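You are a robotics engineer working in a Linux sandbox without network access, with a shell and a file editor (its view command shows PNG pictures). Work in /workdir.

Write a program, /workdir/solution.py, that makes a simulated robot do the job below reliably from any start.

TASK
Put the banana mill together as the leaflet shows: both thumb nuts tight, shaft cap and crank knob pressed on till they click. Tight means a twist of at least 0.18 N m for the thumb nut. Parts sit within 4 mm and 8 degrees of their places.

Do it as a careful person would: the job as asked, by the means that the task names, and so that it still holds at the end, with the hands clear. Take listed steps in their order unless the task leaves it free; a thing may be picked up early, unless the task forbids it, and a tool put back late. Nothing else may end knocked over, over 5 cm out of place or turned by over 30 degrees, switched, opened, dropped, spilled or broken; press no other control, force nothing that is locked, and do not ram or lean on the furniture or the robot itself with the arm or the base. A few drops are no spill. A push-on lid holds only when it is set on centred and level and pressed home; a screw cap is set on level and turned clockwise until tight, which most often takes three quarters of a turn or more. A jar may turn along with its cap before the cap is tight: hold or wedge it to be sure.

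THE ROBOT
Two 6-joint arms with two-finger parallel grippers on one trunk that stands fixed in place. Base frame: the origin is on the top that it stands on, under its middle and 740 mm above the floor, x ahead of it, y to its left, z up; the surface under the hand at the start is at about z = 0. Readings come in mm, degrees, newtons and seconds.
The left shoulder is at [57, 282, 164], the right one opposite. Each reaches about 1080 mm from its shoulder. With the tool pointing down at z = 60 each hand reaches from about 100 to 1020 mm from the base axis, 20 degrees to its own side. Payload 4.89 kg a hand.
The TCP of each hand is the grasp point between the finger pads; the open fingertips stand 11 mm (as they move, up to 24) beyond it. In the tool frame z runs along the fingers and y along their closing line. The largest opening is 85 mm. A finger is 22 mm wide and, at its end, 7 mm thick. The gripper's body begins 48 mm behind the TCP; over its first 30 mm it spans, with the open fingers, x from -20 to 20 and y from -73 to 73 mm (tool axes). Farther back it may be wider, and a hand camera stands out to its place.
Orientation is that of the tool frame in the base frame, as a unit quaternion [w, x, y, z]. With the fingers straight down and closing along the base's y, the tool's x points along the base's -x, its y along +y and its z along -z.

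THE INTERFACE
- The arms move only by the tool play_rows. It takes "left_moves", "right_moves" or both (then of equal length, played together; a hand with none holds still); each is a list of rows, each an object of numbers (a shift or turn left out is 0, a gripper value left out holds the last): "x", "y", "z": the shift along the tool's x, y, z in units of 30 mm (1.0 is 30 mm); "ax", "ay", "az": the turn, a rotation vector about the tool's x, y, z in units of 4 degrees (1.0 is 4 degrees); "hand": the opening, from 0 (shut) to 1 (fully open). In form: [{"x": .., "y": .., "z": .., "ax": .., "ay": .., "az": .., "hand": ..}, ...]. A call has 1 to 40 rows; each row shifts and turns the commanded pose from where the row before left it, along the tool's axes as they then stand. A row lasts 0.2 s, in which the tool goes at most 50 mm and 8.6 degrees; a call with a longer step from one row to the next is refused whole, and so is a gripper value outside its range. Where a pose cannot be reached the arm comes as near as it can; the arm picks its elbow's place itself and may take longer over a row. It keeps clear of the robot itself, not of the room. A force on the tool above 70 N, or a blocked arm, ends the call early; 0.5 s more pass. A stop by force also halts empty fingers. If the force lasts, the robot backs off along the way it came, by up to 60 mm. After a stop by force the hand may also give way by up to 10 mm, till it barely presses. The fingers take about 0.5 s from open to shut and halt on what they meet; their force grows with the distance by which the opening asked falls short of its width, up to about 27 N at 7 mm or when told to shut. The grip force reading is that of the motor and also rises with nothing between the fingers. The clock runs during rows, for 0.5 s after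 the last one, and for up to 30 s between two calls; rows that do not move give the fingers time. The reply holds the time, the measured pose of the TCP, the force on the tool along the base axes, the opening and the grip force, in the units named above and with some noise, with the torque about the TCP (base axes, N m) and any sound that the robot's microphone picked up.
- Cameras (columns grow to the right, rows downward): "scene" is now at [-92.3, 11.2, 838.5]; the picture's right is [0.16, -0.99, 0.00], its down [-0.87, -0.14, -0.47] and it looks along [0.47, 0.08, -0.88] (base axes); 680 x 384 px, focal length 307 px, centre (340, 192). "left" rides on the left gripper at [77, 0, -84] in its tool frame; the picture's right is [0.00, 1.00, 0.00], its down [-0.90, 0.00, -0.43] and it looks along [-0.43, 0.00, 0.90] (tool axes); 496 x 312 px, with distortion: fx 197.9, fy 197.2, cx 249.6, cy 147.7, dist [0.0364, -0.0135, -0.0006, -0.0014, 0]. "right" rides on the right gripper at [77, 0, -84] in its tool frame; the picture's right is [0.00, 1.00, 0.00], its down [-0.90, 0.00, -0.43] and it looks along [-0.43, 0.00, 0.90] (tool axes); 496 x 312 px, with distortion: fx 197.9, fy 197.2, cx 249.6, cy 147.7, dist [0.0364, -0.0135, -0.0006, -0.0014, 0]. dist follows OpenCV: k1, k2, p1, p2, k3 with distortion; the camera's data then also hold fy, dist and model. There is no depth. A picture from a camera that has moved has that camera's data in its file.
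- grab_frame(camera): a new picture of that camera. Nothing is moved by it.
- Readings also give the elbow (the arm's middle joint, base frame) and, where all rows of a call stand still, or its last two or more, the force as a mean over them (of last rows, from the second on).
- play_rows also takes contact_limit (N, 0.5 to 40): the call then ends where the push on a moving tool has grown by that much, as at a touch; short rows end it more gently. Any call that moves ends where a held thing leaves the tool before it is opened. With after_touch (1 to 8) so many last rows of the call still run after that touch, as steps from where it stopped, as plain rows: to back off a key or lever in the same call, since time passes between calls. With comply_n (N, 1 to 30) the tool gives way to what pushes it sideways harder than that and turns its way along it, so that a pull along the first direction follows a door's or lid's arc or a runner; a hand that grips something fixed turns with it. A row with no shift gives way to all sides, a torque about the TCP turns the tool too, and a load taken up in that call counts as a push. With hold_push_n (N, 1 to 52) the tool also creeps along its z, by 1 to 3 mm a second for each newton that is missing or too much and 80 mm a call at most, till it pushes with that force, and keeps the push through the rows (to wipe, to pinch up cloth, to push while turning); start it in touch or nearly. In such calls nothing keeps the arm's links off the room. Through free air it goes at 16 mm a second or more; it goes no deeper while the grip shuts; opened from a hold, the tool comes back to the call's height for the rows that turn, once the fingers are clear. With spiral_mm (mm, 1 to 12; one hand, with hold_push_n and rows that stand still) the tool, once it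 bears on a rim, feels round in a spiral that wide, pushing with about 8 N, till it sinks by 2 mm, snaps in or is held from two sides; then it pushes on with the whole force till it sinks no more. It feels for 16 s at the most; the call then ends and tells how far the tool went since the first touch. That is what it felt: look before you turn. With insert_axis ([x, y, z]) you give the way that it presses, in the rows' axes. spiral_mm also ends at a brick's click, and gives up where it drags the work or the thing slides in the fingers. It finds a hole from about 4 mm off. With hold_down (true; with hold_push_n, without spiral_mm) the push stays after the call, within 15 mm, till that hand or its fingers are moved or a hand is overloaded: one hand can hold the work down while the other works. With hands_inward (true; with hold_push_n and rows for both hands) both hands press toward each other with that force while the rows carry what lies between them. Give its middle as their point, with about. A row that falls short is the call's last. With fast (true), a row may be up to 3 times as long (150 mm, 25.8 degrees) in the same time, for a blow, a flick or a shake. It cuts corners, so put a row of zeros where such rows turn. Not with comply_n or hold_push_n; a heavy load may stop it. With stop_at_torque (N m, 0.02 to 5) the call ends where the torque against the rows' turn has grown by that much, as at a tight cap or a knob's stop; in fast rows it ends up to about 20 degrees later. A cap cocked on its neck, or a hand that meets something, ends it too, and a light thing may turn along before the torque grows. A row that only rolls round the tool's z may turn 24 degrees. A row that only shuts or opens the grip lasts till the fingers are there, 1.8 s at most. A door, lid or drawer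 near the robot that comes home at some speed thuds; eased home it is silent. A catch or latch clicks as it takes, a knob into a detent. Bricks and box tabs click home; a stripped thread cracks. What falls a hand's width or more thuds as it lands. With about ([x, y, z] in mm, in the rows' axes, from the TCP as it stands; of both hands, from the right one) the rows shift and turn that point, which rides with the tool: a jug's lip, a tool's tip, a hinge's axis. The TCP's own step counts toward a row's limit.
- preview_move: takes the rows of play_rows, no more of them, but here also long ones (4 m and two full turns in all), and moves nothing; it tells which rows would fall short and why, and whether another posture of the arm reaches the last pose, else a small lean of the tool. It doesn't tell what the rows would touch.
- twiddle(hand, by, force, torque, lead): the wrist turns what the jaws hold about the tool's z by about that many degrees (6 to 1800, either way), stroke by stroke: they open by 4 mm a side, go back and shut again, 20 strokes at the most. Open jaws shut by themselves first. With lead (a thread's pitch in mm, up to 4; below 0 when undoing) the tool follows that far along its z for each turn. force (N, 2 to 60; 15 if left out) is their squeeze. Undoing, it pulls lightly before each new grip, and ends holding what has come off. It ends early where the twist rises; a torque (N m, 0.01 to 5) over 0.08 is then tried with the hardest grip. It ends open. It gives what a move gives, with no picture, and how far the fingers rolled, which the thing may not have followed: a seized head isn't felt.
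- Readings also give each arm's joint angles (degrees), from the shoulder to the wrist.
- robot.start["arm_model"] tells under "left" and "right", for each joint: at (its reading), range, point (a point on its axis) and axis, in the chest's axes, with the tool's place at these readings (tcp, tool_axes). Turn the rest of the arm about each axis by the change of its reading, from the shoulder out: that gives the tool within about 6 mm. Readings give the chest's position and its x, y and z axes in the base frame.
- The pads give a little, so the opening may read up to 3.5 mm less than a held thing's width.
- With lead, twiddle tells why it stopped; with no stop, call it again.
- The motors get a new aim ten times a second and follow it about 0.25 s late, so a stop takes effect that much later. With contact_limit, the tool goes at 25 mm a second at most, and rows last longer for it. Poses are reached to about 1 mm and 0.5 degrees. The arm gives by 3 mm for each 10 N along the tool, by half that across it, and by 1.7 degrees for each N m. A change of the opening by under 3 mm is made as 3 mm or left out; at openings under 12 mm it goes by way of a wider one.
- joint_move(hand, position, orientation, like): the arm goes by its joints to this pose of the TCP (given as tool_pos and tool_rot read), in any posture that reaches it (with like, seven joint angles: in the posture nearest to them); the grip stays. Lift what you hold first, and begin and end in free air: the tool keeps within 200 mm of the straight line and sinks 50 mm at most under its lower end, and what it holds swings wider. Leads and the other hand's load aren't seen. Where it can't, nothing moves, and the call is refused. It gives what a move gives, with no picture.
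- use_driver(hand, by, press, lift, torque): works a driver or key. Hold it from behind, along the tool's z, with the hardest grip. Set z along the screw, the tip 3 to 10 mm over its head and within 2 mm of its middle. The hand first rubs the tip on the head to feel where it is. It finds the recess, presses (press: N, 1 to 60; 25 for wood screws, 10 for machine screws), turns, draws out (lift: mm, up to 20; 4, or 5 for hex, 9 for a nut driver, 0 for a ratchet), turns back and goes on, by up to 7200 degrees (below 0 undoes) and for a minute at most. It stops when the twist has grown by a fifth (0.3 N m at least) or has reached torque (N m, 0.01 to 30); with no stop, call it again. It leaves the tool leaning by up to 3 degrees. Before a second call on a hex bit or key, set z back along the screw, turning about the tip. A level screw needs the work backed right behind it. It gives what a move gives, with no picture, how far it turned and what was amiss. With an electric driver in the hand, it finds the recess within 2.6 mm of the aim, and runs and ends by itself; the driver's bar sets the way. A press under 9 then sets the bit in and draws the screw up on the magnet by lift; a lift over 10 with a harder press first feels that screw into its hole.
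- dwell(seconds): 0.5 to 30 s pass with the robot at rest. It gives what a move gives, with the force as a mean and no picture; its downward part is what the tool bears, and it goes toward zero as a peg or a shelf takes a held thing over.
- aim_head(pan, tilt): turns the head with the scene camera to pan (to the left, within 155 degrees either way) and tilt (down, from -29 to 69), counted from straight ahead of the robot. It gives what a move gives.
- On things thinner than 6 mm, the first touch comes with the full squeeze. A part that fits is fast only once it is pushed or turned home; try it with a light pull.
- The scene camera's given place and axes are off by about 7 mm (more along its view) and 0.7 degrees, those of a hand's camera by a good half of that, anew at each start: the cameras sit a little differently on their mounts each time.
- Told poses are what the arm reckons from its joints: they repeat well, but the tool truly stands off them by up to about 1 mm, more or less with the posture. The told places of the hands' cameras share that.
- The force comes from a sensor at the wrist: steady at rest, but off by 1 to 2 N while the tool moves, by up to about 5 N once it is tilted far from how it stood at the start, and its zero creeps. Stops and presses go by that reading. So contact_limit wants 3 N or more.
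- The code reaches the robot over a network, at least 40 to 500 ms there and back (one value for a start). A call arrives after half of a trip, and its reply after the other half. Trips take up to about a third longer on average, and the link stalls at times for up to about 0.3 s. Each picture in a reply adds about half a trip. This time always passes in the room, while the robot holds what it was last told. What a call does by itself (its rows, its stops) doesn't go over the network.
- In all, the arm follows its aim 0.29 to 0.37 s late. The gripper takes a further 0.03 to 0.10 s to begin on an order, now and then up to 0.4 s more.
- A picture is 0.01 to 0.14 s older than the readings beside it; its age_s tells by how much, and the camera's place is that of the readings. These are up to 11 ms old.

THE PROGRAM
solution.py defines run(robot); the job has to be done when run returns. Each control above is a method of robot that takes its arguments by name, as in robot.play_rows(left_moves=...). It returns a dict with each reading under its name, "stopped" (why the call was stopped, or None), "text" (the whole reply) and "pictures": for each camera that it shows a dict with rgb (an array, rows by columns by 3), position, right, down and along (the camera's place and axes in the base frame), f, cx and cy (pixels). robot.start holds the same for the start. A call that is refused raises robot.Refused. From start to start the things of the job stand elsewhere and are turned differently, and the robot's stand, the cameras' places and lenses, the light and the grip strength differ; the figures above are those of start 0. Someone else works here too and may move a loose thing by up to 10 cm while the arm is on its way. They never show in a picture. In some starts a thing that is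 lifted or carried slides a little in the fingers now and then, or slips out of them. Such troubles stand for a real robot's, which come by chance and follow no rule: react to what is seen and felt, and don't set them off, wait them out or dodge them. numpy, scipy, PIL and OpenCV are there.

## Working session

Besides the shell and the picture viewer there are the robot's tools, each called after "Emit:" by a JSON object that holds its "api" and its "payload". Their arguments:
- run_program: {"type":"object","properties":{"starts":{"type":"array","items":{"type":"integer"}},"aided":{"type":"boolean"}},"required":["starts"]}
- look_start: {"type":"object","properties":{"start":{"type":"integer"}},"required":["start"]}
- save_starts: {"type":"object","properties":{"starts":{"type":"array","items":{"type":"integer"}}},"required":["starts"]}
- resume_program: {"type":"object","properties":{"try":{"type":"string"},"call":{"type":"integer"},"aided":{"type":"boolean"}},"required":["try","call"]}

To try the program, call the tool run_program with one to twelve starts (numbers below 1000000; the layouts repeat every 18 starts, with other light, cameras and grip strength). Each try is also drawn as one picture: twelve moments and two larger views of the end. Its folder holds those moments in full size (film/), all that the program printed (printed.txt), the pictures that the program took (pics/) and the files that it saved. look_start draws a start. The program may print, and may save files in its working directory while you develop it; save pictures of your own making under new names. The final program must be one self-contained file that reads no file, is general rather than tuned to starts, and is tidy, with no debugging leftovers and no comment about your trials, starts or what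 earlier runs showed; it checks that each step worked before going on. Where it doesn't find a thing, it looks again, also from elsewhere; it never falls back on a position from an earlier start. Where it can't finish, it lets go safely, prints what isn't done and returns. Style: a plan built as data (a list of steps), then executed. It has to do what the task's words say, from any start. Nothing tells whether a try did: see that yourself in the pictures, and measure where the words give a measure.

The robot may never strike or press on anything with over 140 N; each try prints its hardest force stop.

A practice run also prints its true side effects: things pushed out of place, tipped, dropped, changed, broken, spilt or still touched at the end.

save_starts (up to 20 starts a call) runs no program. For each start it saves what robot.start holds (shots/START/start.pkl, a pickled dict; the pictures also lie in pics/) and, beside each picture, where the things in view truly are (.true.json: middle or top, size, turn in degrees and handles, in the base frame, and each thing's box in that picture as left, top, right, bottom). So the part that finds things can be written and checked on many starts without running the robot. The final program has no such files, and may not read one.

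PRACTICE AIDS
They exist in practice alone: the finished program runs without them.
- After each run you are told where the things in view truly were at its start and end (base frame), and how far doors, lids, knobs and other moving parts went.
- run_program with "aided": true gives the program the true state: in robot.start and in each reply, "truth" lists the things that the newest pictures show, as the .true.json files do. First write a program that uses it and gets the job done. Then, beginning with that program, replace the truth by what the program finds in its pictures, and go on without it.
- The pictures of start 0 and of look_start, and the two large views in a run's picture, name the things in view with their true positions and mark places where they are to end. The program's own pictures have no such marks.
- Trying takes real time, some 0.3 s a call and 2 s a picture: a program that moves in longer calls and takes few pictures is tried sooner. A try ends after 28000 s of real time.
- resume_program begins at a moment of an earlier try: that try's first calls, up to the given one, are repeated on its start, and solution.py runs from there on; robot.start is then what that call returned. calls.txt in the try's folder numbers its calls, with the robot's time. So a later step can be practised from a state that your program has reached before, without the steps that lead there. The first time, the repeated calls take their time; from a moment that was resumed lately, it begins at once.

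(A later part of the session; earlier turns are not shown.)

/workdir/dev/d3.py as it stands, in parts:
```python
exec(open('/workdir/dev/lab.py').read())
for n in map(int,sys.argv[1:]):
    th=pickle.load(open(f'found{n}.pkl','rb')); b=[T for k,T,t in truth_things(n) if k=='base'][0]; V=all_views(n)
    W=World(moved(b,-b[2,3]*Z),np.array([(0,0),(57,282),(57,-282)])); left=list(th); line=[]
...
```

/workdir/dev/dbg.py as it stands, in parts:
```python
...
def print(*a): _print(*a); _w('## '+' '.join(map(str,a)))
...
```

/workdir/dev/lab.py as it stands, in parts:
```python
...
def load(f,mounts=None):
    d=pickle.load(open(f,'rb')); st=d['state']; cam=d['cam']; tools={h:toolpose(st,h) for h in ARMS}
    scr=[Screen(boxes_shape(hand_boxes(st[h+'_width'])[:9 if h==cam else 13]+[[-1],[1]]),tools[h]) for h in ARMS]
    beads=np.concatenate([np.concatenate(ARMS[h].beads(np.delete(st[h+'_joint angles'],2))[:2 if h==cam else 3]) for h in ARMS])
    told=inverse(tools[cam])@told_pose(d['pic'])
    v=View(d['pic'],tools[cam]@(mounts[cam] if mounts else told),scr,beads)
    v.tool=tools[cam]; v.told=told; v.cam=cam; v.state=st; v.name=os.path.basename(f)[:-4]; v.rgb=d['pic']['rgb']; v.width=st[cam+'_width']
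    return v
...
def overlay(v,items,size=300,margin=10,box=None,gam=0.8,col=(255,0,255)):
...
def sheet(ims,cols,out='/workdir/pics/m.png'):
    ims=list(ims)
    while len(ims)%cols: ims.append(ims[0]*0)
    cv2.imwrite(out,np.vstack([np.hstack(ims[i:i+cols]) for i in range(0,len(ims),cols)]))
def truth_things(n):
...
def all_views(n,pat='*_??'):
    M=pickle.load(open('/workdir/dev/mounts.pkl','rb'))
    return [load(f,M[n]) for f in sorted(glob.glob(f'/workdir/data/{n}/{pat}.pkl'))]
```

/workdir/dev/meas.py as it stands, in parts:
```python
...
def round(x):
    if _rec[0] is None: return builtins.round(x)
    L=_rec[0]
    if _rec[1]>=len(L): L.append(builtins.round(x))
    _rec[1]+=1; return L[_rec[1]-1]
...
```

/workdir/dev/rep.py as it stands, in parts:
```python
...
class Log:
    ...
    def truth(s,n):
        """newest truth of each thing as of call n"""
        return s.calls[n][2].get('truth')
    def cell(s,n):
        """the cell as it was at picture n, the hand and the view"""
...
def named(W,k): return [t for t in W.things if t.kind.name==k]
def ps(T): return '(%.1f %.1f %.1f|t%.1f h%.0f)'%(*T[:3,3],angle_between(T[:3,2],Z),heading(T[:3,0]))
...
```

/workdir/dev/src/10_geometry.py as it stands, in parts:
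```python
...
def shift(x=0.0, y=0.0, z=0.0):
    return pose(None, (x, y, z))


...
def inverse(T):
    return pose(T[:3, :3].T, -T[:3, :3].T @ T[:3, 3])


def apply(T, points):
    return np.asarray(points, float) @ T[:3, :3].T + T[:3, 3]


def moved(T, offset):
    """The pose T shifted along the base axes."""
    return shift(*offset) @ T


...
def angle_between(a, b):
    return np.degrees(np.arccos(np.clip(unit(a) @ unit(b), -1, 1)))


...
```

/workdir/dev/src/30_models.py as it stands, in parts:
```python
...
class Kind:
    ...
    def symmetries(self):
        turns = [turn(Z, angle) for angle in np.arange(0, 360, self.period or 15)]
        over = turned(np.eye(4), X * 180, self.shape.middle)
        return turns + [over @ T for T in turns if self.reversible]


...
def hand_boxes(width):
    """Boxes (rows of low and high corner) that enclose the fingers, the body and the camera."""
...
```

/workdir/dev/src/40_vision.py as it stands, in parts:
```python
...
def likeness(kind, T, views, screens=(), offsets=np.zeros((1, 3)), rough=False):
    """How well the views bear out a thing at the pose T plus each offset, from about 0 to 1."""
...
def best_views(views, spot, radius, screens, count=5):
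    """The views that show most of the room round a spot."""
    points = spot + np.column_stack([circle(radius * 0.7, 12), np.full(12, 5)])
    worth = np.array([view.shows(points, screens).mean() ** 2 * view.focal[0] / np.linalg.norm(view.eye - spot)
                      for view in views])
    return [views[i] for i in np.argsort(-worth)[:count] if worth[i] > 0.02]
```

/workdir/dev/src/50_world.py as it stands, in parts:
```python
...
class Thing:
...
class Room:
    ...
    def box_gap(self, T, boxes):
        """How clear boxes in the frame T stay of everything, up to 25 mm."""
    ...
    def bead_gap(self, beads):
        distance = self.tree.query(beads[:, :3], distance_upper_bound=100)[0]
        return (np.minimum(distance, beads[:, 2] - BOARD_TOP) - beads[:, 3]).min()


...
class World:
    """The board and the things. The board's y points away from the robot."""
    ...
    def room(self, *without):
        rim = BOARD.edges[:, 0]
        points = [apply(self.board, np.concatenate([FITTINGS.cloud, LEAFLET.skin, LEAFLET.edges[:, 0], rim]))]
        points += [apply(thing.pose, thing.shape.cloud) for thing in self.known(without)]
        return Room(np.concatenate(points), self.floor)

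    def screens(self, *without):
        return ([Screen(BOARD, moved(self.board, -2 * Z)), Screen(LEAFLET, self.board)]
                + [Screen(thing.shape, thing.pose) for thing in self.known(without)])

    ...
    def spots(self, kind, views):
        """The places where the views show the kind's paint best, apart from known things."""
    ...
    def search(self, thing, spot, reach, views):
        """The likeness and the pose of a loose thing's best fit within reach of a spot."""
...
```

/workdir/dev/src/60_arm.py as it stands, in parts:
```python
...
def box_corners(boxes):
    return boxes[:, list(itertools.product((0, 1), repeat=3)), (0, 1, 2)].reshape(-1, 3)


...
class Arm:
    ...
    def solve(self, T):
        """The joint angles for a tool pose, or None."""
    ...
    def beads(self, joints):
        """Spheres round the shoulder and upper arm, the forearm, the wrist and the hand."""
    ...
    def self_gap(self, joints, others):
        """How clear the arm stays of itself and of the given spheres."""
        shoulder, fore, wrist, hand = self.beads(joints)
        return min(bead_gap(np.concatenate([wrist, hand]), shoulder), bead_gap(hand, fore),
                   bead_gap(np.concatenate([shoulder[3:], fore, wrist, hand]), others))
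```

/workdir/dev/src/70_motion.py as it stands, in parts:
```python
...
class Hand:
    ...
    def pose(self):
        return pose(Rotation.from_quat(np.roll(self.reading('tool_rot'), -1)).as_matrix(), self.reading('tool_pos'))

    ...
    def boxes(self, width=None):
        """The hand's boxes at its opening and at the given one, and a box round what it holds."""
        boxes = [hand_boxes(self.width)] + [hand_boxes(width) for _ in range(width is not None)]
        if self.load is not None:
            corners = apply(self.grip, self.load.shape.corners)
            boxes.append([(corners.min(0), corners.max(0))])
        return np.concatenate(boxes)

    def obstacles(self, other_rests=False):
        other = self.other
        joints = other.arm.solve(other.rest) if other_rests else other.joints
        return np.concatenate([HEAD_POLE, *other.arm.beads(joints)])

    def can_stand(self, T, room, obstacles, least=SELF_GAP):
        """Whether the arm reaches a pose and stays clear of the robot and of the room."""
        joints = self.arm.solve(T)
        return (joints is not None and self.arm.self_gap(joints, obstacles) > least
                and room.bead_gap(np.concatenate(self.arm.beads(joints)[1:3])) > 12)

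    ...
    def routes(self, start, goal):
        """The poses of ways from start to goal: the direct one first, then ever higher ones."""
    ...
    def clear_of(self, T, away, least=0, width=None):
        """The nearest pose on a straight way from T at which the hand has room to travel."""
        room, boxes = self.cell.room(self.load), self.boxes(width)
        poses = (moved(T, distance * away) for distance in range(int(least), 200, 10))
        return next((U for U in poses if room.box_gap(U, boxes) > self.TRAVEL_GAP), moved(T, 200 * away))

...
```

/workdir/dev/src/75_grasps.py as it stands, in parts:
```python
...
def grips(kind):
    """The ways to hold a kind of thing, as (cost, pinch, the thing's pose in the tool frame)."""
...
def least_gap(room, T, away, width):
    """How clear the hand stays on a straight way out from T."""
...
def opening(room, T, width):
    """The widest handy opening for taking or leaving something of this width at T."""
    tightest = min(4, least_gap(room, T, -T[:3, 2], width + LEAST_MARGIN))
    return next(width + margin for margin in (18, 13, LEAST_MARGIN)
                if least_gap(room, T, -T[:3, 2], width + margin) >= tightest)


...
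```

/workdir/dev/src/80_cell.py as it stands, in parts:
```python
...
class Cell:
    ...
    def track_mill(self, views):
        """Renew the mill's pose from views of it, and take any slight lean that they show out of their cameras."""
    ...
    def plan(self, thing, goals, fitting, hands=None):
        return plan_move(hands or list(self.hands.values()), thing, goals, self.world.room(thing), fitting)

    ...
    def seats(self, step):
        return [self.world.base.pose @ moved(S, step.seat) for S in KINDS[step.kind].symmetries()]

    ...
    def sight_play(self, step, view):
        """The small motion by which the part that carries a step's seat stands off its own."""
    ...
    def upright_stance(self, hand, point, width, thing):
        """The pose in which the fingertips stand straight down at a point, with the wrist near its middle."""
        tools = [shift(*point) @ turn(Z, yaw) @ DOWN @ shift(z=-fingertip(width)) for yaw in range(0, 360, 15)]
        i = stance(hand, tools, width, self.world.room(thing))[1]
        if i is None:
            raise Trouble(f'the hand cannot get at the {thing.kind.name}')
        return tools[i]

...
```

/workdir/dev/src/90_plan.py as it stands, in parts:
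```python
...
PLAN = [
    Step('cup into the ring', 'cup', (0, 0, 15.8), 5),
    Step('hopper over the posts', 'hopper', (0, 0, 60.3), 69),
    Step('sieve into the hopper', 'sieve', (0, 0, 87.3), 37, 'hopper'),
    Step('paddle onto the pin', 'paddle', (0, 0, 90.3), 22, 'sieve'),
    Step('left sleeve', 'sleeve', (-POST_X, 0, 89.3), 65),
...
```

```bash
cd /workdir/dev; export OMP_NUM_THREADS=1 OPENBLAS_NUM_THREADS=1; cat > /tmp/q.py <<'E'
exec(open('/workdir/dev/rep.py').read())
ims=[]
for s in (21,27,19,24,25,29,33,34):
    L=Log(f'018_start{s}'); pics=[]; out=[]
    for l in open(f'/workdir/runs/018_start{s}/trace.txt'):
        m=re.search(r'@(\d+) pic',l)
        if m: pics.append(int(m.group(1)))
        if l.startswith(' sight_play(knob'): out.append((pics[-1],l.strip()))
    for n,l in out[:2 if s==21 else 1]:
        c,H,v=L.cell(n); W=c.world; cr=named(W,'crank')[0]; c.track_mill([v])
        tr=[t for m in range(n,n-40,-1) for t in (L.truth(m) or []) if t['name']=='mill crank'][0]
        print(s,n,l,'known',ps(cr.pose),'true',tr['centre'],tr['yaw'],'tool z',H.pose[:3,2],'x',H.pose[:3,0])
        v.name=f'{s}@{n}'; H.load.pose=H.pose@H.grip
        ims.append(overlay(v,[(cr.shape,cr.pose,W.screens(cr)),(H.load.shape,H.load.pose)],400,25))
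sheet(ims,3)
E
python /tmp/q.py
```

```text
21 415 sight_play(knob .) -> (36.8 -64.4 0.0|t0 h10) 0.0s known (375.8 169.2 156.0|t0.0 h-90) true [375.0, 152.0, 168.0] -90.0 tool z [-0.18  0.69 -0.7 ] x [-0.18  0.68  0.71]
21 457 sight_play(knob .) -> (4.8 -11.8 -0.0|t0 h2) 0.0s known (374.9 170.0 156.0|t0.0 h-80) true [370.0, 150.0, 168.0] -100.0 tool z [-0.75  0.44 -0.5 ] x [-0.43  0.25  0.87]
27 382 sight_play(knob .) -> (26.1 -47.6 0.0|t0 h8) 0.0s known (374.3 169.4 156.0|t0.0 h-89) true [375.0, 152.0, 168.0] -90.0 tool z [-0.36  0.61 -0.71] x [-0.35  0.61  0.71]
19 412 sight_play(knob .) -> (0.6 -3.8 -0.0|t0 h1) 0.0s known (373.4 18.8 156.0|t0.0 h-90) true [375.0, 1.0, 168.0] -90.0 tool z [ 0.75  0.42 -0.5 ] x [-0.44 -0.25 -0.86]
24 437 sight_play(knob .) -> (2.0 -6.3 -0.0|t0 h1) 0.0s known (373.9 119.2 156.0|t0.0 h-88) true [375.0, 101.0, 168.0] -89.0 tool z [ 0.13  0.48 -0.87] x [-0.22 -0.84 -0.5 ]
25 395 sight_play(knob .) -> (-1.4 8.3 0.0|t0 h-1) 0.0s known (324.2 69.2 156.0|t0.0 h-91) true [324.0, 51.0, 168.0] -92.0 tool z [ 0.13  0.48 -0.86] x [-0.23 -0.83 -0.5 ]
29 470 sight_play(knob .) -> (0.7 -1.5 0.0|t0 h0) 0.0s known (374.1 118.0 156.0|t0.0 h-88) true [375.0, 101.0, 168.0] -89.0 tool z [ 0.13  0.48 -0.87] x [-0.21 -0.84 -0.5 ]
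33 420 sight_play(knob .) -> (3.7 -8.3 0.0|t0 h1) 0.0s known (374.5 117.8 156.0|t0.0 h-89) true [375.0, 101.0, 168.0] -90.0 tool z [ 0.62  0.61 -0.5 ] x [-0.35 -0.35 -0.87]
34 392 sight_play(knob .) -> (1.0 -8.4 0.0|t0 h1) 0.0s known (375.3 19.0 156.0|t0.0 h-89) true [375.0, 2.0, 168.0] -89.0 tool z [ 0.18  0.68 -0.71] x [-0.18 -0.68 -0.71]
```

View /workdir/pics/m.png

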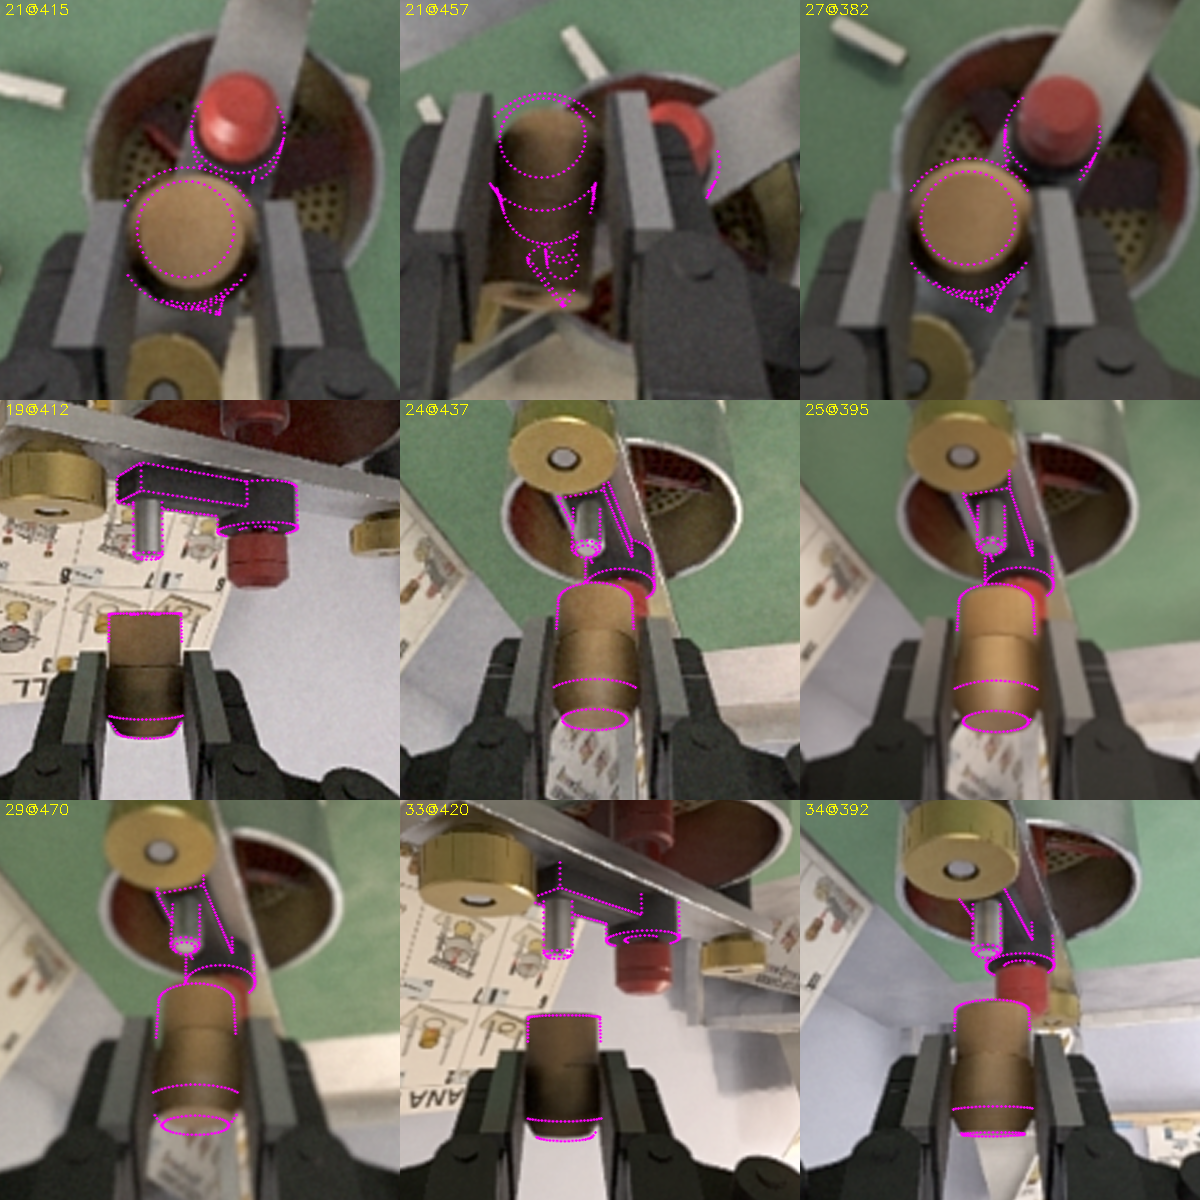

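```bash
cd /workdir/runs; awk '/## right thumb nut: done/{f=1} f' 018_start20/trace.txt | cut -c1-150 | grep -v "play .*w8[45]\.[0-9]$" | head -75
```

```text
## right thumb nut: done
plan(crank #1 True) -> None 0.8s
 plan(crank #24 False None) -> None 0.5s
 plan(crank #24 False None) -> None 0.5s
 plan(crank #24 False None) -> left/w8/c23.7/tilt6>6 0.7s
plan_lay_down(crank) -> left/w8/c23.7/tilt6>6 1.7s
      @331 pic left
      @333 pic left
examine(left crank) -> #2 4.5s
plan(crank #1 True #1) -> None 0.1s
plan(crank #1 True) -> None 0.2s
 plan(crank #24 False None) -> None 0.6s
 plan(crank #24 False None) -> None 0.6s
 plan(crank #24 False None) -> left/w8/c23.6/tilt6>6 0.8s
plan_lay_down(crank) -> left/w8/c23.6/tilt6>6 2.1s
      @334 t1061 play left_mo=11 p[152.9 157.5 82.5] F[0.6 0.0 0.3] w15.6
      @335 pic left
      @336 t1062 play left_mo=2 p[153.5 159.6 68.0] F[0.4 0.3 0.8] w15.6
      @337 t1065 play left_mo=8 contact=6 p[155.4 163.2 28.1] F[0.7 0.3 0.3] w15.6
      @338 t1066 play left_mo=2 p[157.1 163.5 29.2] F[0.2 0.4 0.3] w15.6
      @339 t1068 play left_mo=3 p[157.2 163.6 29.2] F[0.2 0.3 0.6] w8.1
      @340 t1069 play left_mo=3 p[157.2 163.5 69.2] F[0.2 0.3 -0.4] w8.1
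pick(crank left/w8/c23.6/tilt6>6 #2) -> None 0.1s
      @341 t1073 play left_mo=16 p[255.4 294.2 70.0] F[0.4 0.5 0.4] w8.1
      @342 t1074 play left_mo=2 p[255.6 294.0 60.0] F[0.2 0.3 0.3] w8.1
      @343 t1077 play left_mo=10 contact=4 p[256.2 294.3 45.3] F[0.5 0.4 0.7] w8.1 s:row 10 (left hand): dF by as much as was asked; the commanded pos
      @344 t1078 play left_mo=3 p[256.2 294.3 45.3] F[0.4 0.3 0.5] w16.8
      @345 t1080 play left_mo=4 p[255.9 287.4 104.6] F[0.4 0.4 -0.1] w16.8
lay_down(left (270.1 338.0 28.1|t90 h-84)) -> None 0.1s
plan(crank #1 True) -> None 0.3s
 plan(crank #24 False None) -> None 0.6s
 plan(crank #24 False None) -> None 0.6s
 plan(crank #24 False None) -> left/w8/c23.1/tilt6>6 0.9s
plan_lay_down(crank) -> left/w8/c23.1/tilt6>6 2.2s
      @347 pic left
      @349 pic left
examine(left crank) -> #2 1.8s
plan(crank #1 True #1) -> None 0.1s
plan(crank #1 True) -> None 0.3s
 plan(crank #24 False None) -> None 0.7s
 plan(crank #24 False None) -> None 0.6s
 plan(crank #24 False None) -> left/w8/c23.1/tilt6>6 0.8s
plan_lay_down(crank) -> left/w8/c23.1/tilt6>6 2.2s
      @350 t1095 play left_mo=9 p[256.4 287.7 99.7] F[0.0 0.7 0.5] w16.0
      @351 pic left
      @352 t1096 play left_mo=2 p[256.0 290.1 85.0] F[0.5 0.3 0.8] w16.0
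      @353 t1099 play left_mo=8 contact=6 p[255.8 293.7 45.4] F[0.2 0.6 0.5] w16.0
      @354 t1100 play left_mo=2 p[256.9 293.6 44.6] F[0.5 0.3 0.5] w16.0
      @355 t1102 play left_mo=3 p[256.7 294.7 44.8] F[0.4 0.2 0.6] w8.1
      @356 t1103 play left_mo=3 p[256.9 294.2 74.6] F[0.2 0.4 0.0] w8.1
pick(crank left/w8/c23.1/tilt6>6 #2) -> None 0.1s
      @357 t1106 play left_mo=13 p[355.8 334.3 69.3] F[-0.1 0.8 0.4] w8.1
      @358 t1108 play left_mo=2 p[355.9 334.3 58.9] F[0.2 0.0 0.6] w8.1
      @359 t1110 play left_mo=10 contact=4 p[356.2 334.4 44.6] F[0.4 0.4 0.7] w8.1 s:row 10 (left hand): dF by as much as was asked; the commanded pos
      @360 t1112 play left_mo=3 p[356.2 334.4 44.6] F[0.3 0.4 0.5] w16.4
      @361 t1114 play left_mo=5 p[356.8 328.2 104.0] F[0.2 0.4 0.1] w16.4
lay_down(left (370.1 378.0 28.1|t90 h-84)) -> None 0.1s
plan(crank #1 True) -> None 0.2s
 plan(crank #24 False None) -> None 0.6s
 plan(crank #24 False None) -> None 0.6s
 plan(crank #24 False None) -> left/w8/c23.5/tilt6>6 0.7s
plan_lay_down(crank) -> left/w8/c23.5/tilt6>6 1.8s
      @363 pic left
      @365 pic left
examine(left crank) -> #2 1.7s
plan(crank #1 True #1) -> None 0.1s
plan(crank #1 True) -> None 0.2s
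 plan(crank #24 False None) -> None 0.5s
 plan(crank #24 False None) -> None 0.6s
 plan(crank #24 False None) -> left/w8/c23.7/tilt7>6 0.7s
plan_lay_down(crank) -> left/w8/c23.7/tilt7>6 1.8s
      @366 t1128 play left_mo=14 p[356.9 328.6 99.6] F[0.4 0.5 0.7] w16.0
      @367 pic left
      @368 t1130 play left_mo=2 p[356.7 330.3 85.1] F[0.3 0.3 0.8] w16.0
      @369 t1132 play left_mo=8 contact=6 p[356.6 334.8 44.9] F[0.1 0.5 0.5] w16.0
```

```bash
cd /workdir/runs; awk '/## left thumb nut: done/{f=1} f' 018_start31/trace.txt | cut -c1-150 | grep -v "play .*w8[45]\.[0-9]$" | head -20; grep -B14 "no free way" 018_start20/trace.txt 018_start34/trace.txt | cut -d/ -f2- | cut -c1-150
```

```text
## left thumb nut: done
plan(nut #24 True) -> None 1.5s
 plan(nut #24 False None) -> None 1.9s
 plan(nut #24 False None) -> None 1.8s
 plan(nut #24 False None) -> None 2.0s
plan_lay_down(nut) -> None 5.7s
      @264 pic right
      @266 pic right
examine(right nut) -> #2 0.6s
plan(nut #24 True #1) -> None 0.8s
plan(nut #24 True) -> None 1.4s
 plan(nut #24 False None) -> None 1.9s
 plan(nut #24 False None) -> None 1.9s
 plan(nut #24 False None) -> None 2.0s
plan_lay_down(nut) -> None 5.8s
## right thumb nut: there is no way to take hold of the nut
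plan(nut #24 True) -> None 1.5s
 plan(nut #24 False None) -> None 1.8s
 plan(nut #24 False None) -> None 1.8s
 plan(nut #24 False None) -> None 1.9s
trace.txt- search_over_seat(paddle 24 #3) -> [0.31 (374.1 118.0 106.2|t0 h151)] 0.3s
trace.txt-is_seated(left paddle 0.00) -> True 0.8s
trace.txt-## paddle onto the pin: done
trace.txt-plan(sleeve #48 True) -> right/w18/c11.7/tilt0>0 3.6s
trace.txt-plan(sleeve #48 True) -> right/w18/c11.7/tilt0>0 3.5s
trace.txt-plan(sleeve #48 True) -> right/w18/c11.7/tilt0>0 3.6s
trace.txt-      @152 t363 play left_mo=18 p[400.3 469.2 381.1] F[0.4 -0.1 0.2] w85.2
trace.txt-      @153 t366 play right_m=11 p[534.4 -245.6 114.5] F[0.8 -0.8 -0.4] w85.2
trace.txt-      @154 pic right
trace.txt-      @155 t370 play right_m=15 p[490.1 -195.7 62.3] F[-3.9 3.2 0.4] w85.2
trace.txt-      @156 pic right
trace.txt-examine(right sleeve) -> #2 0.9s
trace.txt-plan(sleeve #48 True #1) -> right/w18/c11.8/tilt0>0 2.7s
trace.txt-pick(sleeve right/w18/c11.8/tilt0>0 #2) -> ! 0.6s
trace.txt:## left sleeve: the right hand has no free way
--
trace.txt-      @394 t1228 play right_m=2 p[372.3 -36.5 214.9] F[-0.6 0.1 0.5] w22.4
trace.txt-      @395 t1229 play right_m=2 p[372.1 -35.5 215.8] F[-0.6 0.3 0.2] w22.4
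trace.txt-      @396 t1232 play right_m=8 contact=4 p[372.7 -35.7 198.3] F[-0.8 0.0 1.7] w22.4 s:row 8 (right hand): dF by as much as was asked; the c
trace.txt-lower(right knob (372.0 -35.8 198.4|t135 h-105)) -> -0.10 0.0s
trace.txt-      @397 t1233 play right_m=3 p[372.7 -35.7 198.3] F[-1.1 0.3 0.3] w40.7
trace.txt-      @398 t1235 play right_m=4 p[360.8 -76.2 240.2] F[-0.6 0.5 0.0] w40.7
trace.txt-      @399 pic right
trace.txt-      @400 t1239 play right_m=13 p[362.2 -11.6 249.6] F[0.5 0.3 0.2] w85.1
trace.txt-      @401 pic right
trace.txt-      @402 t1243 play right_m=15 p[319.6 12.7 201.6] F[-0.3 0.7 -0.1] w85.1
trace.txt-      @403 pic right
trace.txt- sight_mill(#3) -> [0.61 (0.1 0.4 -0.8|t0 h0)] 0.7s
trace.txt- search_over_seat(knob 24 #3) -> [0.62 (376.7 -20.1 167.2|t0 h75)] 0.3s
trace.txt-is_seated(right knob 1.50) -> True 1.9s
trace.txt:## crank knob: the right hand has no free way
```

```bash
cd /workdir/dev; export OMP_NUM_THREADS=1 OPENBLAS_NUM_THREADS=1; cat > /tmp/q.py <<'E'
exec(open('/workdir/dev/rep.py').read())
L=Log('018_start31'); c,H,v=L.cell(266); W=c.world; t=[t for t in named(W,'nut') if t.seat is None][0]
print(ps(t.pose), W.board[:3,3]); sc,T=W.search(t,t.middle,10,[v,L.cell(264)[2]]); print(sc,ps(T))
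t.pose=T; room=W.room(t); R=[]; obs=H.obstacles(True)
print(len(grips(t.kind)))
for cost,p,g in grips(t.kind):
    for S in t.kind.symmetries():
        T=t.pose@S@inverse(g); tilt=angle_between(T[:3,2],-Z)
        if tilt<62:
            j=H.arm.solve(T)
            R.append((room.box_gap(T,hand_boxes(p.width+8)),least_gap(room,T,Z,p.width),least_gap(room,T,-T[:3,2],p.width+8),tilt,cost,p.width,-99 if j is None else H.arm.self_gap(j,obs),-99 if j is None else room.bead_gap(np.concatenate(H.arm.beads(j)[1:3]))))
R=np.array(R); print(R[np.argsort(-R[:,:3].min(1))][:8]); print(R[np.argsort(-R[:,6])][:5])
E
python /tmp/q.py
```

```text
(331.9 -312.3 15.4|t180.0 h-81) [374.99 120.2   -0.  ]
0.8763897684642187 (332.2 -311.9 15.0|t179.8 h-80)
600
[[  1.63   0.94   1.63   0.25   7.95  26.8   60.75 127.85]
 [  1.63   0.94   1.63   0.25   7.95  26.8   60.75 127.85]
 [  1.62   0.93   1.62   0.25   5.85  26.8   59.97 127.83]
 [  1.62   0.93   1.62   0.25   5.85  26.8   59.97 127.83]
 [  1.61   0.93   1.61   0.25   7.95  26.8   59.53 127.85]
 [  1.61   0.93   1.61   0.25   7.95  26.8   59.53 127.85]
 [  1.6    0.92   1.6    0.25   7.95  26.8   61.87 127.85]
 [  1.6    0.92   1.6    0.25   7.95  26.8   61.87 127.85]]
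[[-37.12 -37.12 -37.12  59.76   7.95  26.8  136.46  32.63]
 [-37.87 -37.87 -37.87  59.76   4.2   26.8  136.44  31.87]
 [ -1.53  -1.88  -1.53  59.75   4.2   26.8  135.75  42.26]
 [-27.48 -27.48 -27.48  59.75   4.2   26.8  135.75  42.26]
 [ -0.78  -1.12  -0.78  59.75   7.95  26.8  135.68  43.01]]
```

```bash
cd /workdir/dev; export OMP_NUM_THREADS=1 OPENBLAS_NUM_THREADS=1; cat > /tmp/q2.py <<'E'
exec(open('/workdir/dev/lab.py').read())
ims=[]
for n in (3,5,7,8,10,17):
    th=pickle.load(open(f'found{n}.pkl','rb')); b=[T for k,T,t in truth_things(n) if k=='base'][0]; V=all_views(n)
    W=World(moved(b,-b[2,3]*Z),np.array([(0,0),(57,282),(57,-282)])); left=list(th)
    for t in W.things:
        e=next(e for e in left if e[0]==t.kind.name); left=[x for x in left if x is not e]; t.pose=e[1]
    t=W.things[6]; t.pose=t.pose; ghost=Thing(t.kind); R=[]
    for sp in W.spots(t.kind,V)[:5]:
        sc,T=W.search(ghost,sp,18,V)
        if sc>0.42: R.append((sc,T))
    for sc,T in sorted(R,key=lambda r:-r[0])[:3]:
        vs=best_views(V,T[:3,3],22,W.screens()); print(n,round(sc,2),T[:3,3],apply(inverse(W.board),T[:3,3]),len(vs))
        im=overlay(vs[0],[(t.shape,T)],200,25); cv2.putText(im,f'{n} {sc:.2f}',(4,190),0,0.5,(0,255,255),1); ims.append(im)
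sheet(ims,6)
E
python /tmp/q2.py
```

```text
3 0.55 [102.14 472.34   0.01] [-302.34 -272.86    0.01] 3
3 0.5 [128.57 405.35   8.67] [-235.35 -246.43    8.67] 5
3 0.5 [ 125.64 -432.05    8.94] [ 602.05 -249.36    8.94] 2
5 0.6 [125.48 399.4    8.85] [-329.4  -249.52    8.85] 5
5 0.59 [127.6  404.02   8.98] [-334.02 -247.4     8.98] 5
5 0.55 [  92.43 -424.34    8.92] [ 494.34 -282.57    8.92] 0Traceback (most recent call last):
  File "/tmp/q2.py", line 14, in <module>
    im=overlay(vs[0],[(t.shape,T)],200,25); cv2.putText(im,f'{n} {sc:.2f}',(4,190),0,0.5,(0,255,255),1); ims.append(im)
               ~~^^^
IndexError: list index out of range
```

View /workdir/pics/m.png

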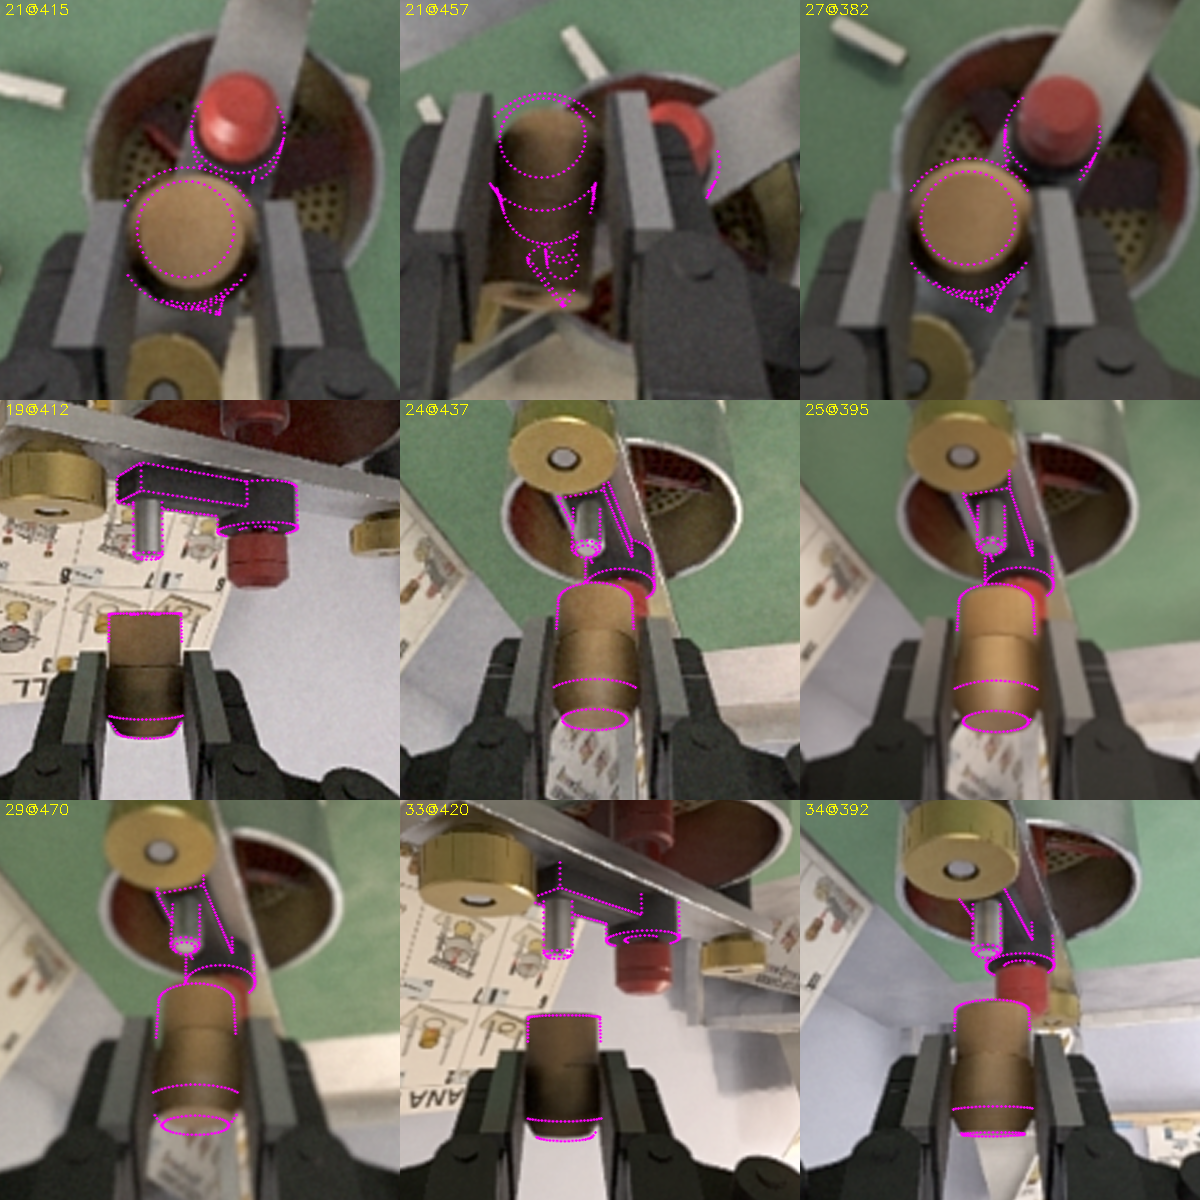

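```bash
cd /workdir/runs; grep -B22 -m1 "fingers met" 018_start20/trace.txt | cut -c1-170; grep -A16 -m1 "fingers met" 018_start20/trace.txt | cut -c1-170; grep -n "^---\| cap \| nut \|knob\|crank\|sleeve" /workdir/all_truth.txt | awk '/---/{printf "\n%s: ", $2; next} {n=NF; t=$(n-2); if (t!=0) printf "%s %s tilt %s z%s; ", $2,$3,t,$(n-1)}'
```

```text
lay_down(left (259.7 380.6 28.1|t90 h-54)) -> None 0.1s
plan(crank #1 True) -> None 0.3s
 plan(crank #24 False None) -> None 0.6s
 plan(crank #24 False None) -> None 0.6s
 plan(crank #24 False None) -> left/w8/c23.5/tilt6>6 0.8s
plan_lay_down(crank) -> left/w8/c23.5/tilt6>6 2.0s
      @377 t1151 play left_mo=8 p[329.7 404.3 65.9] F[-0.7 0.4 0.8] w85.2
      @378 pic left
      @379 t1155 play left_mo=16 p[248.8 347.0 117.0] F[0.6 0.3 1.1] w85.2
      @380 pic left
examine(left crank) -> #2 1.8s
plan(crank #1 True #1) -> None 0.1s
plan(crank #1 True) -> None 0.2s
 plan(crank #24 False None) -> None 0.6s
 plan(crank #24 False None) -> None 0.6s
 plan(crank #24 False None) -> left/w8/c23.5/tilt6>6 0.9s
plan_lay_down(crank) -> left/w8/c23.5/tilt6>6 2.1s
      @381 t1162 play left_mo=9 p[273.6 330.8 99.3] F[0.0 0.3 0.2] w16.4
      @382 pic left
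      @383 t1163 play left_mo=2 p[272.3 332.6 84.8] F[0.0 0.1 0.4] w16.4
      @384 t1166 play left_mo=9 contact=6 p[271.0 335.3 54.7] F[-0.2 0.5 1.4] w16.4 s:row 9 (left hand): dF by as much as was asked; the commanded pose now lies on the ro
pick(crank left/w8/c23.5/tilt6>6 #2) -> ! 0.1s
## crank onto the shaft: the fingers met something on their way to the crank
## crank onto the shaft: the fingers met something on their way to the crank
      @385 t1167 play left_mo=2 p[272.2 333.5 75.0] F[-0.1 0.4 0.0] w16.4
plan(crank #1 True) -> None 0.3s
 plan(crank #24 False None) -> None 0.6s
 plan(crank #24 False None) -> None 0.6s
 plan(crank #24 False None) -> left/w8/c23.5/tilt6>6 0.8s
plan_lay_down(crank) -> left/w8/c23.5/tilt6>6 2.0s
      @386 t1173 play left_mo=12 p[329.9 405.1 65.6] F[-0.4 0.5 1.3] w85.2
      @387 pic left
      @388 t1177 play left_mo=16 p[249.1 347.4 117.1] F[0.6 0.4 0.9] w85.2
      @389 pic left
examine(left crank) -> #2 1.8s
plan(crank #1 True #1) -> None 0.1s
plan(crank #1 True) -> None 0.3s
 plan(crank #24 False None) -> None 0.6s
 plan(crank #24 False None) -> None 0.6s
 plan(crank #24 False None) -> left/w8/c23.5/tilt6>6 0.9s

0: crank knob tilt 87 z[15.0,; 
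1: thumb nut tilt 90 z[-3.0,; crank knob tilt 87 z[15.0,; 
2: mill crank tilt 90 z[-5.0,; crank knob tilt 85 z[-6.0,; 
3: mill crank tilt 23 z[-1.0,; crank knob tilt 85 z[10.0,; 
4: mill crank tilt 90 z[-5.0,; crank knob tilt 85 z[10.0,; 
5: crank knob tilt 87 z[15.0,; 
6: crank knob tilt 87 z[15.0,; 
7: thumb nut tilt 90 z[-3.0,; crank knob tilt 87 z[15.0,; 
8: crank knob tilt 87 z[15.0,; 
9: crank knob tilt 87 z[15.0,; 
10: crank knob tilt 85 z[10.0,; 
11: crank knob tilt 85 z[-6.0,; 
12: crank knob tilt 87 z[15.0,; 
13: thumb nut tilt 180 z[0.0,; crank knob tilt 87 z[-1.0,; 
14: spacer sleeve tilt 90 z[-3.0,; crank knob tilt 85 z[10.0,; 
15: crank knob tilt 85 z[10.0,; 
16: crank knob tilt 85 z[10.0,; 
17: crank knob tilt 87 z[15.0,; 
```

```bash
cd /workdir/dev; export OMP_NUM_THREADS=1 OPENBLAS_NUM_THREADS=1; cat > /tmp/q.py <<'E'
exec(open('/workdir/dev/rep.py').read())
def why(H,goal,width):
    room=H.cell.room(H.load); obstacles,boxes=H.obstacles(),H.boxes(width)
    least=min(H.SELF_GAP,H.arm.self_gap(H.joints,obstacles)-2)
    def margins(T):
        lowest=apply(T,box_corners(boxes))[:,2].min(); return np.array([room.box_gap(T,boxes)-H.TRAVEL_GAP,lowest-H.TRAVEL_HEIGHT])
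    ends=[(T,margins(T)-1) for T in (H.aim,goal)]; print('ends',[e[1] for e in ends],H.joints,H.arm.solve(goal),H.can_stand(H.aim,room,obstacles),H.can_stand(goal,room,obstacles))
    for poses in H.routes(H.aim,goal):
        bad=[]
        for i,T in enumerate(poses):
            allowed=[m+0.15*np.linalg.norm(T[:3,3]-e[:3,3]) for e,m in ends]; ok=margins(T)>np.minimum(0,np.minimum(*allowed))
            bad.append('g' if not ok[0] else 'h' if not ok[1] else 's' if not H.can_stand(T,room,obstacles,least) else '.')
        print(''.join(bad))
L=Log('018_start34'); c,H,v=L.cell(403); W=c.world; t=named(W,'knob')[0]
T=c.upright_stance(H,apply(t.pose,32*Z),0,t); why(H,H.clear_of(moved(T,12*Z),Z,0,0),0)
L=Log('018_start20'); c,H,v=L.cell(156); W=c.world; t=min(named(W,'sleeve'),key=lambda t:np.linalg.norm(t.middle-H.pose[:3,3])); m=c.plan(t,c.seats(PLAN[4]),True,[H]); T=m.start@inverse(m.grip); w=opening(W.room(t),T,18)
why(H,H.clear_of(T@shift(z=-55),-T[:3,2],0,w),w)
E
python /tmp/q.py
```

```text
ends [array([ 6.  , 75.89]), array([  2.95, 120.3 ])] [ 63.3  10.6 110.7 118.1 135.2 -85.4] [ 36.33   1.74 103.24 104.99  90.     6.33] True True
sgggggggggggggg.
sgggggggggggggg.
sssssss.............
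sssssss...............
sgggggggggggggg.
sssssss.............
sssssss...............
sgggggggggggggg.
sssssss.............
sssssss...............
.sssgggggggggggg.
sssssss.............
sssssss...............
...sssss.............
sssssssss..............
ssssssss...............
.....sssss...............
sssssssssss................
ssssssssss................
.......sssss.................
sssssssssssss.................
ssssssssssss..................
ends [array([-11.31, -62.8 ]), array([ 6.  , -7.64])] [ 32.1  22.6 122.3 143.1 135.3 -87. ] [  3.27   7.48 117.94 125.45  90.02   2.65] True True
hhhhggggggggg...
...ssss............
.sssssss.............
ssssssss..............
....ssss............
.ssssssss.............
sssssssss..............
....ssss.............
.ssssssss..............
sssssssss..............
.....ssss..............
.ssssssssss...............
ssssssssss..............
.......ssss................
.sssssssssss.................
ssssssssssss................
.........ssss..................
.sssssssssssss...................
ssssssssssssss..................
...........ssss....................
.sssssssssssssss....................
ssssssssssssssss....................
```

```bash
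cd /workdir/dev; export OMP_NUM_THREADS=1 OPENBLAS_NUM_THREADS=1; cat > /tmp/q.py <<'E'
exec(open('/workdir/dev/rep.py').read())
L=Log('018_start20'); ims=[]
for n in (365,367,378,380,382,387,389,391):
    c,H,v=L.cell(n); W=c.world; t=named(W,'crank')[0]
    tr=[x for x in L.truth(n) if x['name']=='mill crank']
    print(n,ps(t.pose),t.middle,[(x['centre'],x['yaw'],x['tilt']) for x in tr],likeness(t.kind,t.pose,[v],W.screens(t)))
    ims.append(overlay(v,[(t.shape,t.pose)],300,35))
sheet(ims,4)
E
python /tmp/q.py; sed -n '/@369 /,/@377 /p' /workdir/runs/018_start20/trace.txt | cut -c1-150
```

```text
365 (370.2 378.3 28.2|t89.8 h-84) [360.08 360.29  26.39] [([362.0, 359.0, 26.0], -84.0, 90)] [0.18]
367 (371.6 378.1 28.4|t90.2 h-85) [361.24 360.24  26.43] [([362.0, 359.0, 26.0], -84.0, 90)] [0.61]
378 (259.6 380.7 28.2|t90.2 h-54) [259.91 360.1   26.3 ] [([262.0, 360.0, 26.0], -54.0, 90)] [0.4]
380 (259.6 380.7 28.2|t90.2 h-54) [259.91 360.1   26.3 ] [([262.0, 360.0, 26.0], -54.0, 90)] [0.6]
382 (261.0 381.4 28.5|t90.2 h-55) [260.88 360.72  26.52] [([262.0, 360.0, 26.0], -54.0, 90)] [0.61]
387 (261.0 381.2 28.5|t90.2 h-55) [260.9  360.6   26.52] [([262.0, 360.0, 26.0], -54.0, 90)] [0.46]
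389 (261.0 381.2 28.5|t90.2 h-55) [260.9  360.6   26.52] [([262.0, 360.0, 26.0], -54.0, 90)] [0.66]
391 (261.1 381.4 28.5|t90.1 h-55) [260.93 360.77  26.52] [([262.0, 360.0, 26.0], -54.0, 90)] [0.64]
      @369 t1132 play left_mo=8 contact=6 p[356.6 334.8 44.9] F[0.1 0.5 0.5] w16.0
      @370 t1134 play left_mo=3 p[356.6 334.8 44.9] F[0.3 0.5 0.6] w8.1
      @371 t1135 play left_mo=3 p[356.4 334.7 74.9] F[0.6 0.2 -0.3] w8.1
pick(crank left/w8/c23.7/tilt7>6 #2) -> None 0.1s
      @372 t1139 play left_mo=15 p[268.9 335.6 69.3] F[-0.1 0.3 0.5] w8.1
      @373 t1140 play left_mo=2 p[269.1 335.7 59.9] F[0.0 0.5 0.1] w8.1
      @374 t1143 play left_mo=10 contact=4 p[269.2 335.6 44.8] F[-0.1 0.1 1.3] w8.1 s:row 10 (left hand): dF by as much as was asked; the commanded po
      @375 t1144 play left_mo=3 p[269.2 335.6 44.8] F[0.0 0.1 0.8] w16.4
      @376 t1146 play left_mo=4 p[273.1 330.0 104.3] F[0.3 0.8 0.0] w16.8
lay_down(left (259.7 380.6 28.1|t90 h-54)) -> None 0.1s
plan(crank #1 True) -> None 0.3s
 plan(crank #24 False None) -> None 0.6s
 plan(crank #24 False None) -> None 0.6s
 plan(crank #24 False None) -> left/w8/c23.5/tilt6>6 0.8s
plan_lay_down(crank) -> left/w8/c23.5/tilt6>6 2.0s
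      @377 t1151 play left_mo=8 p[329.7 404.3 65.9] F[-0.7 0.4 0.8] w85.2
```

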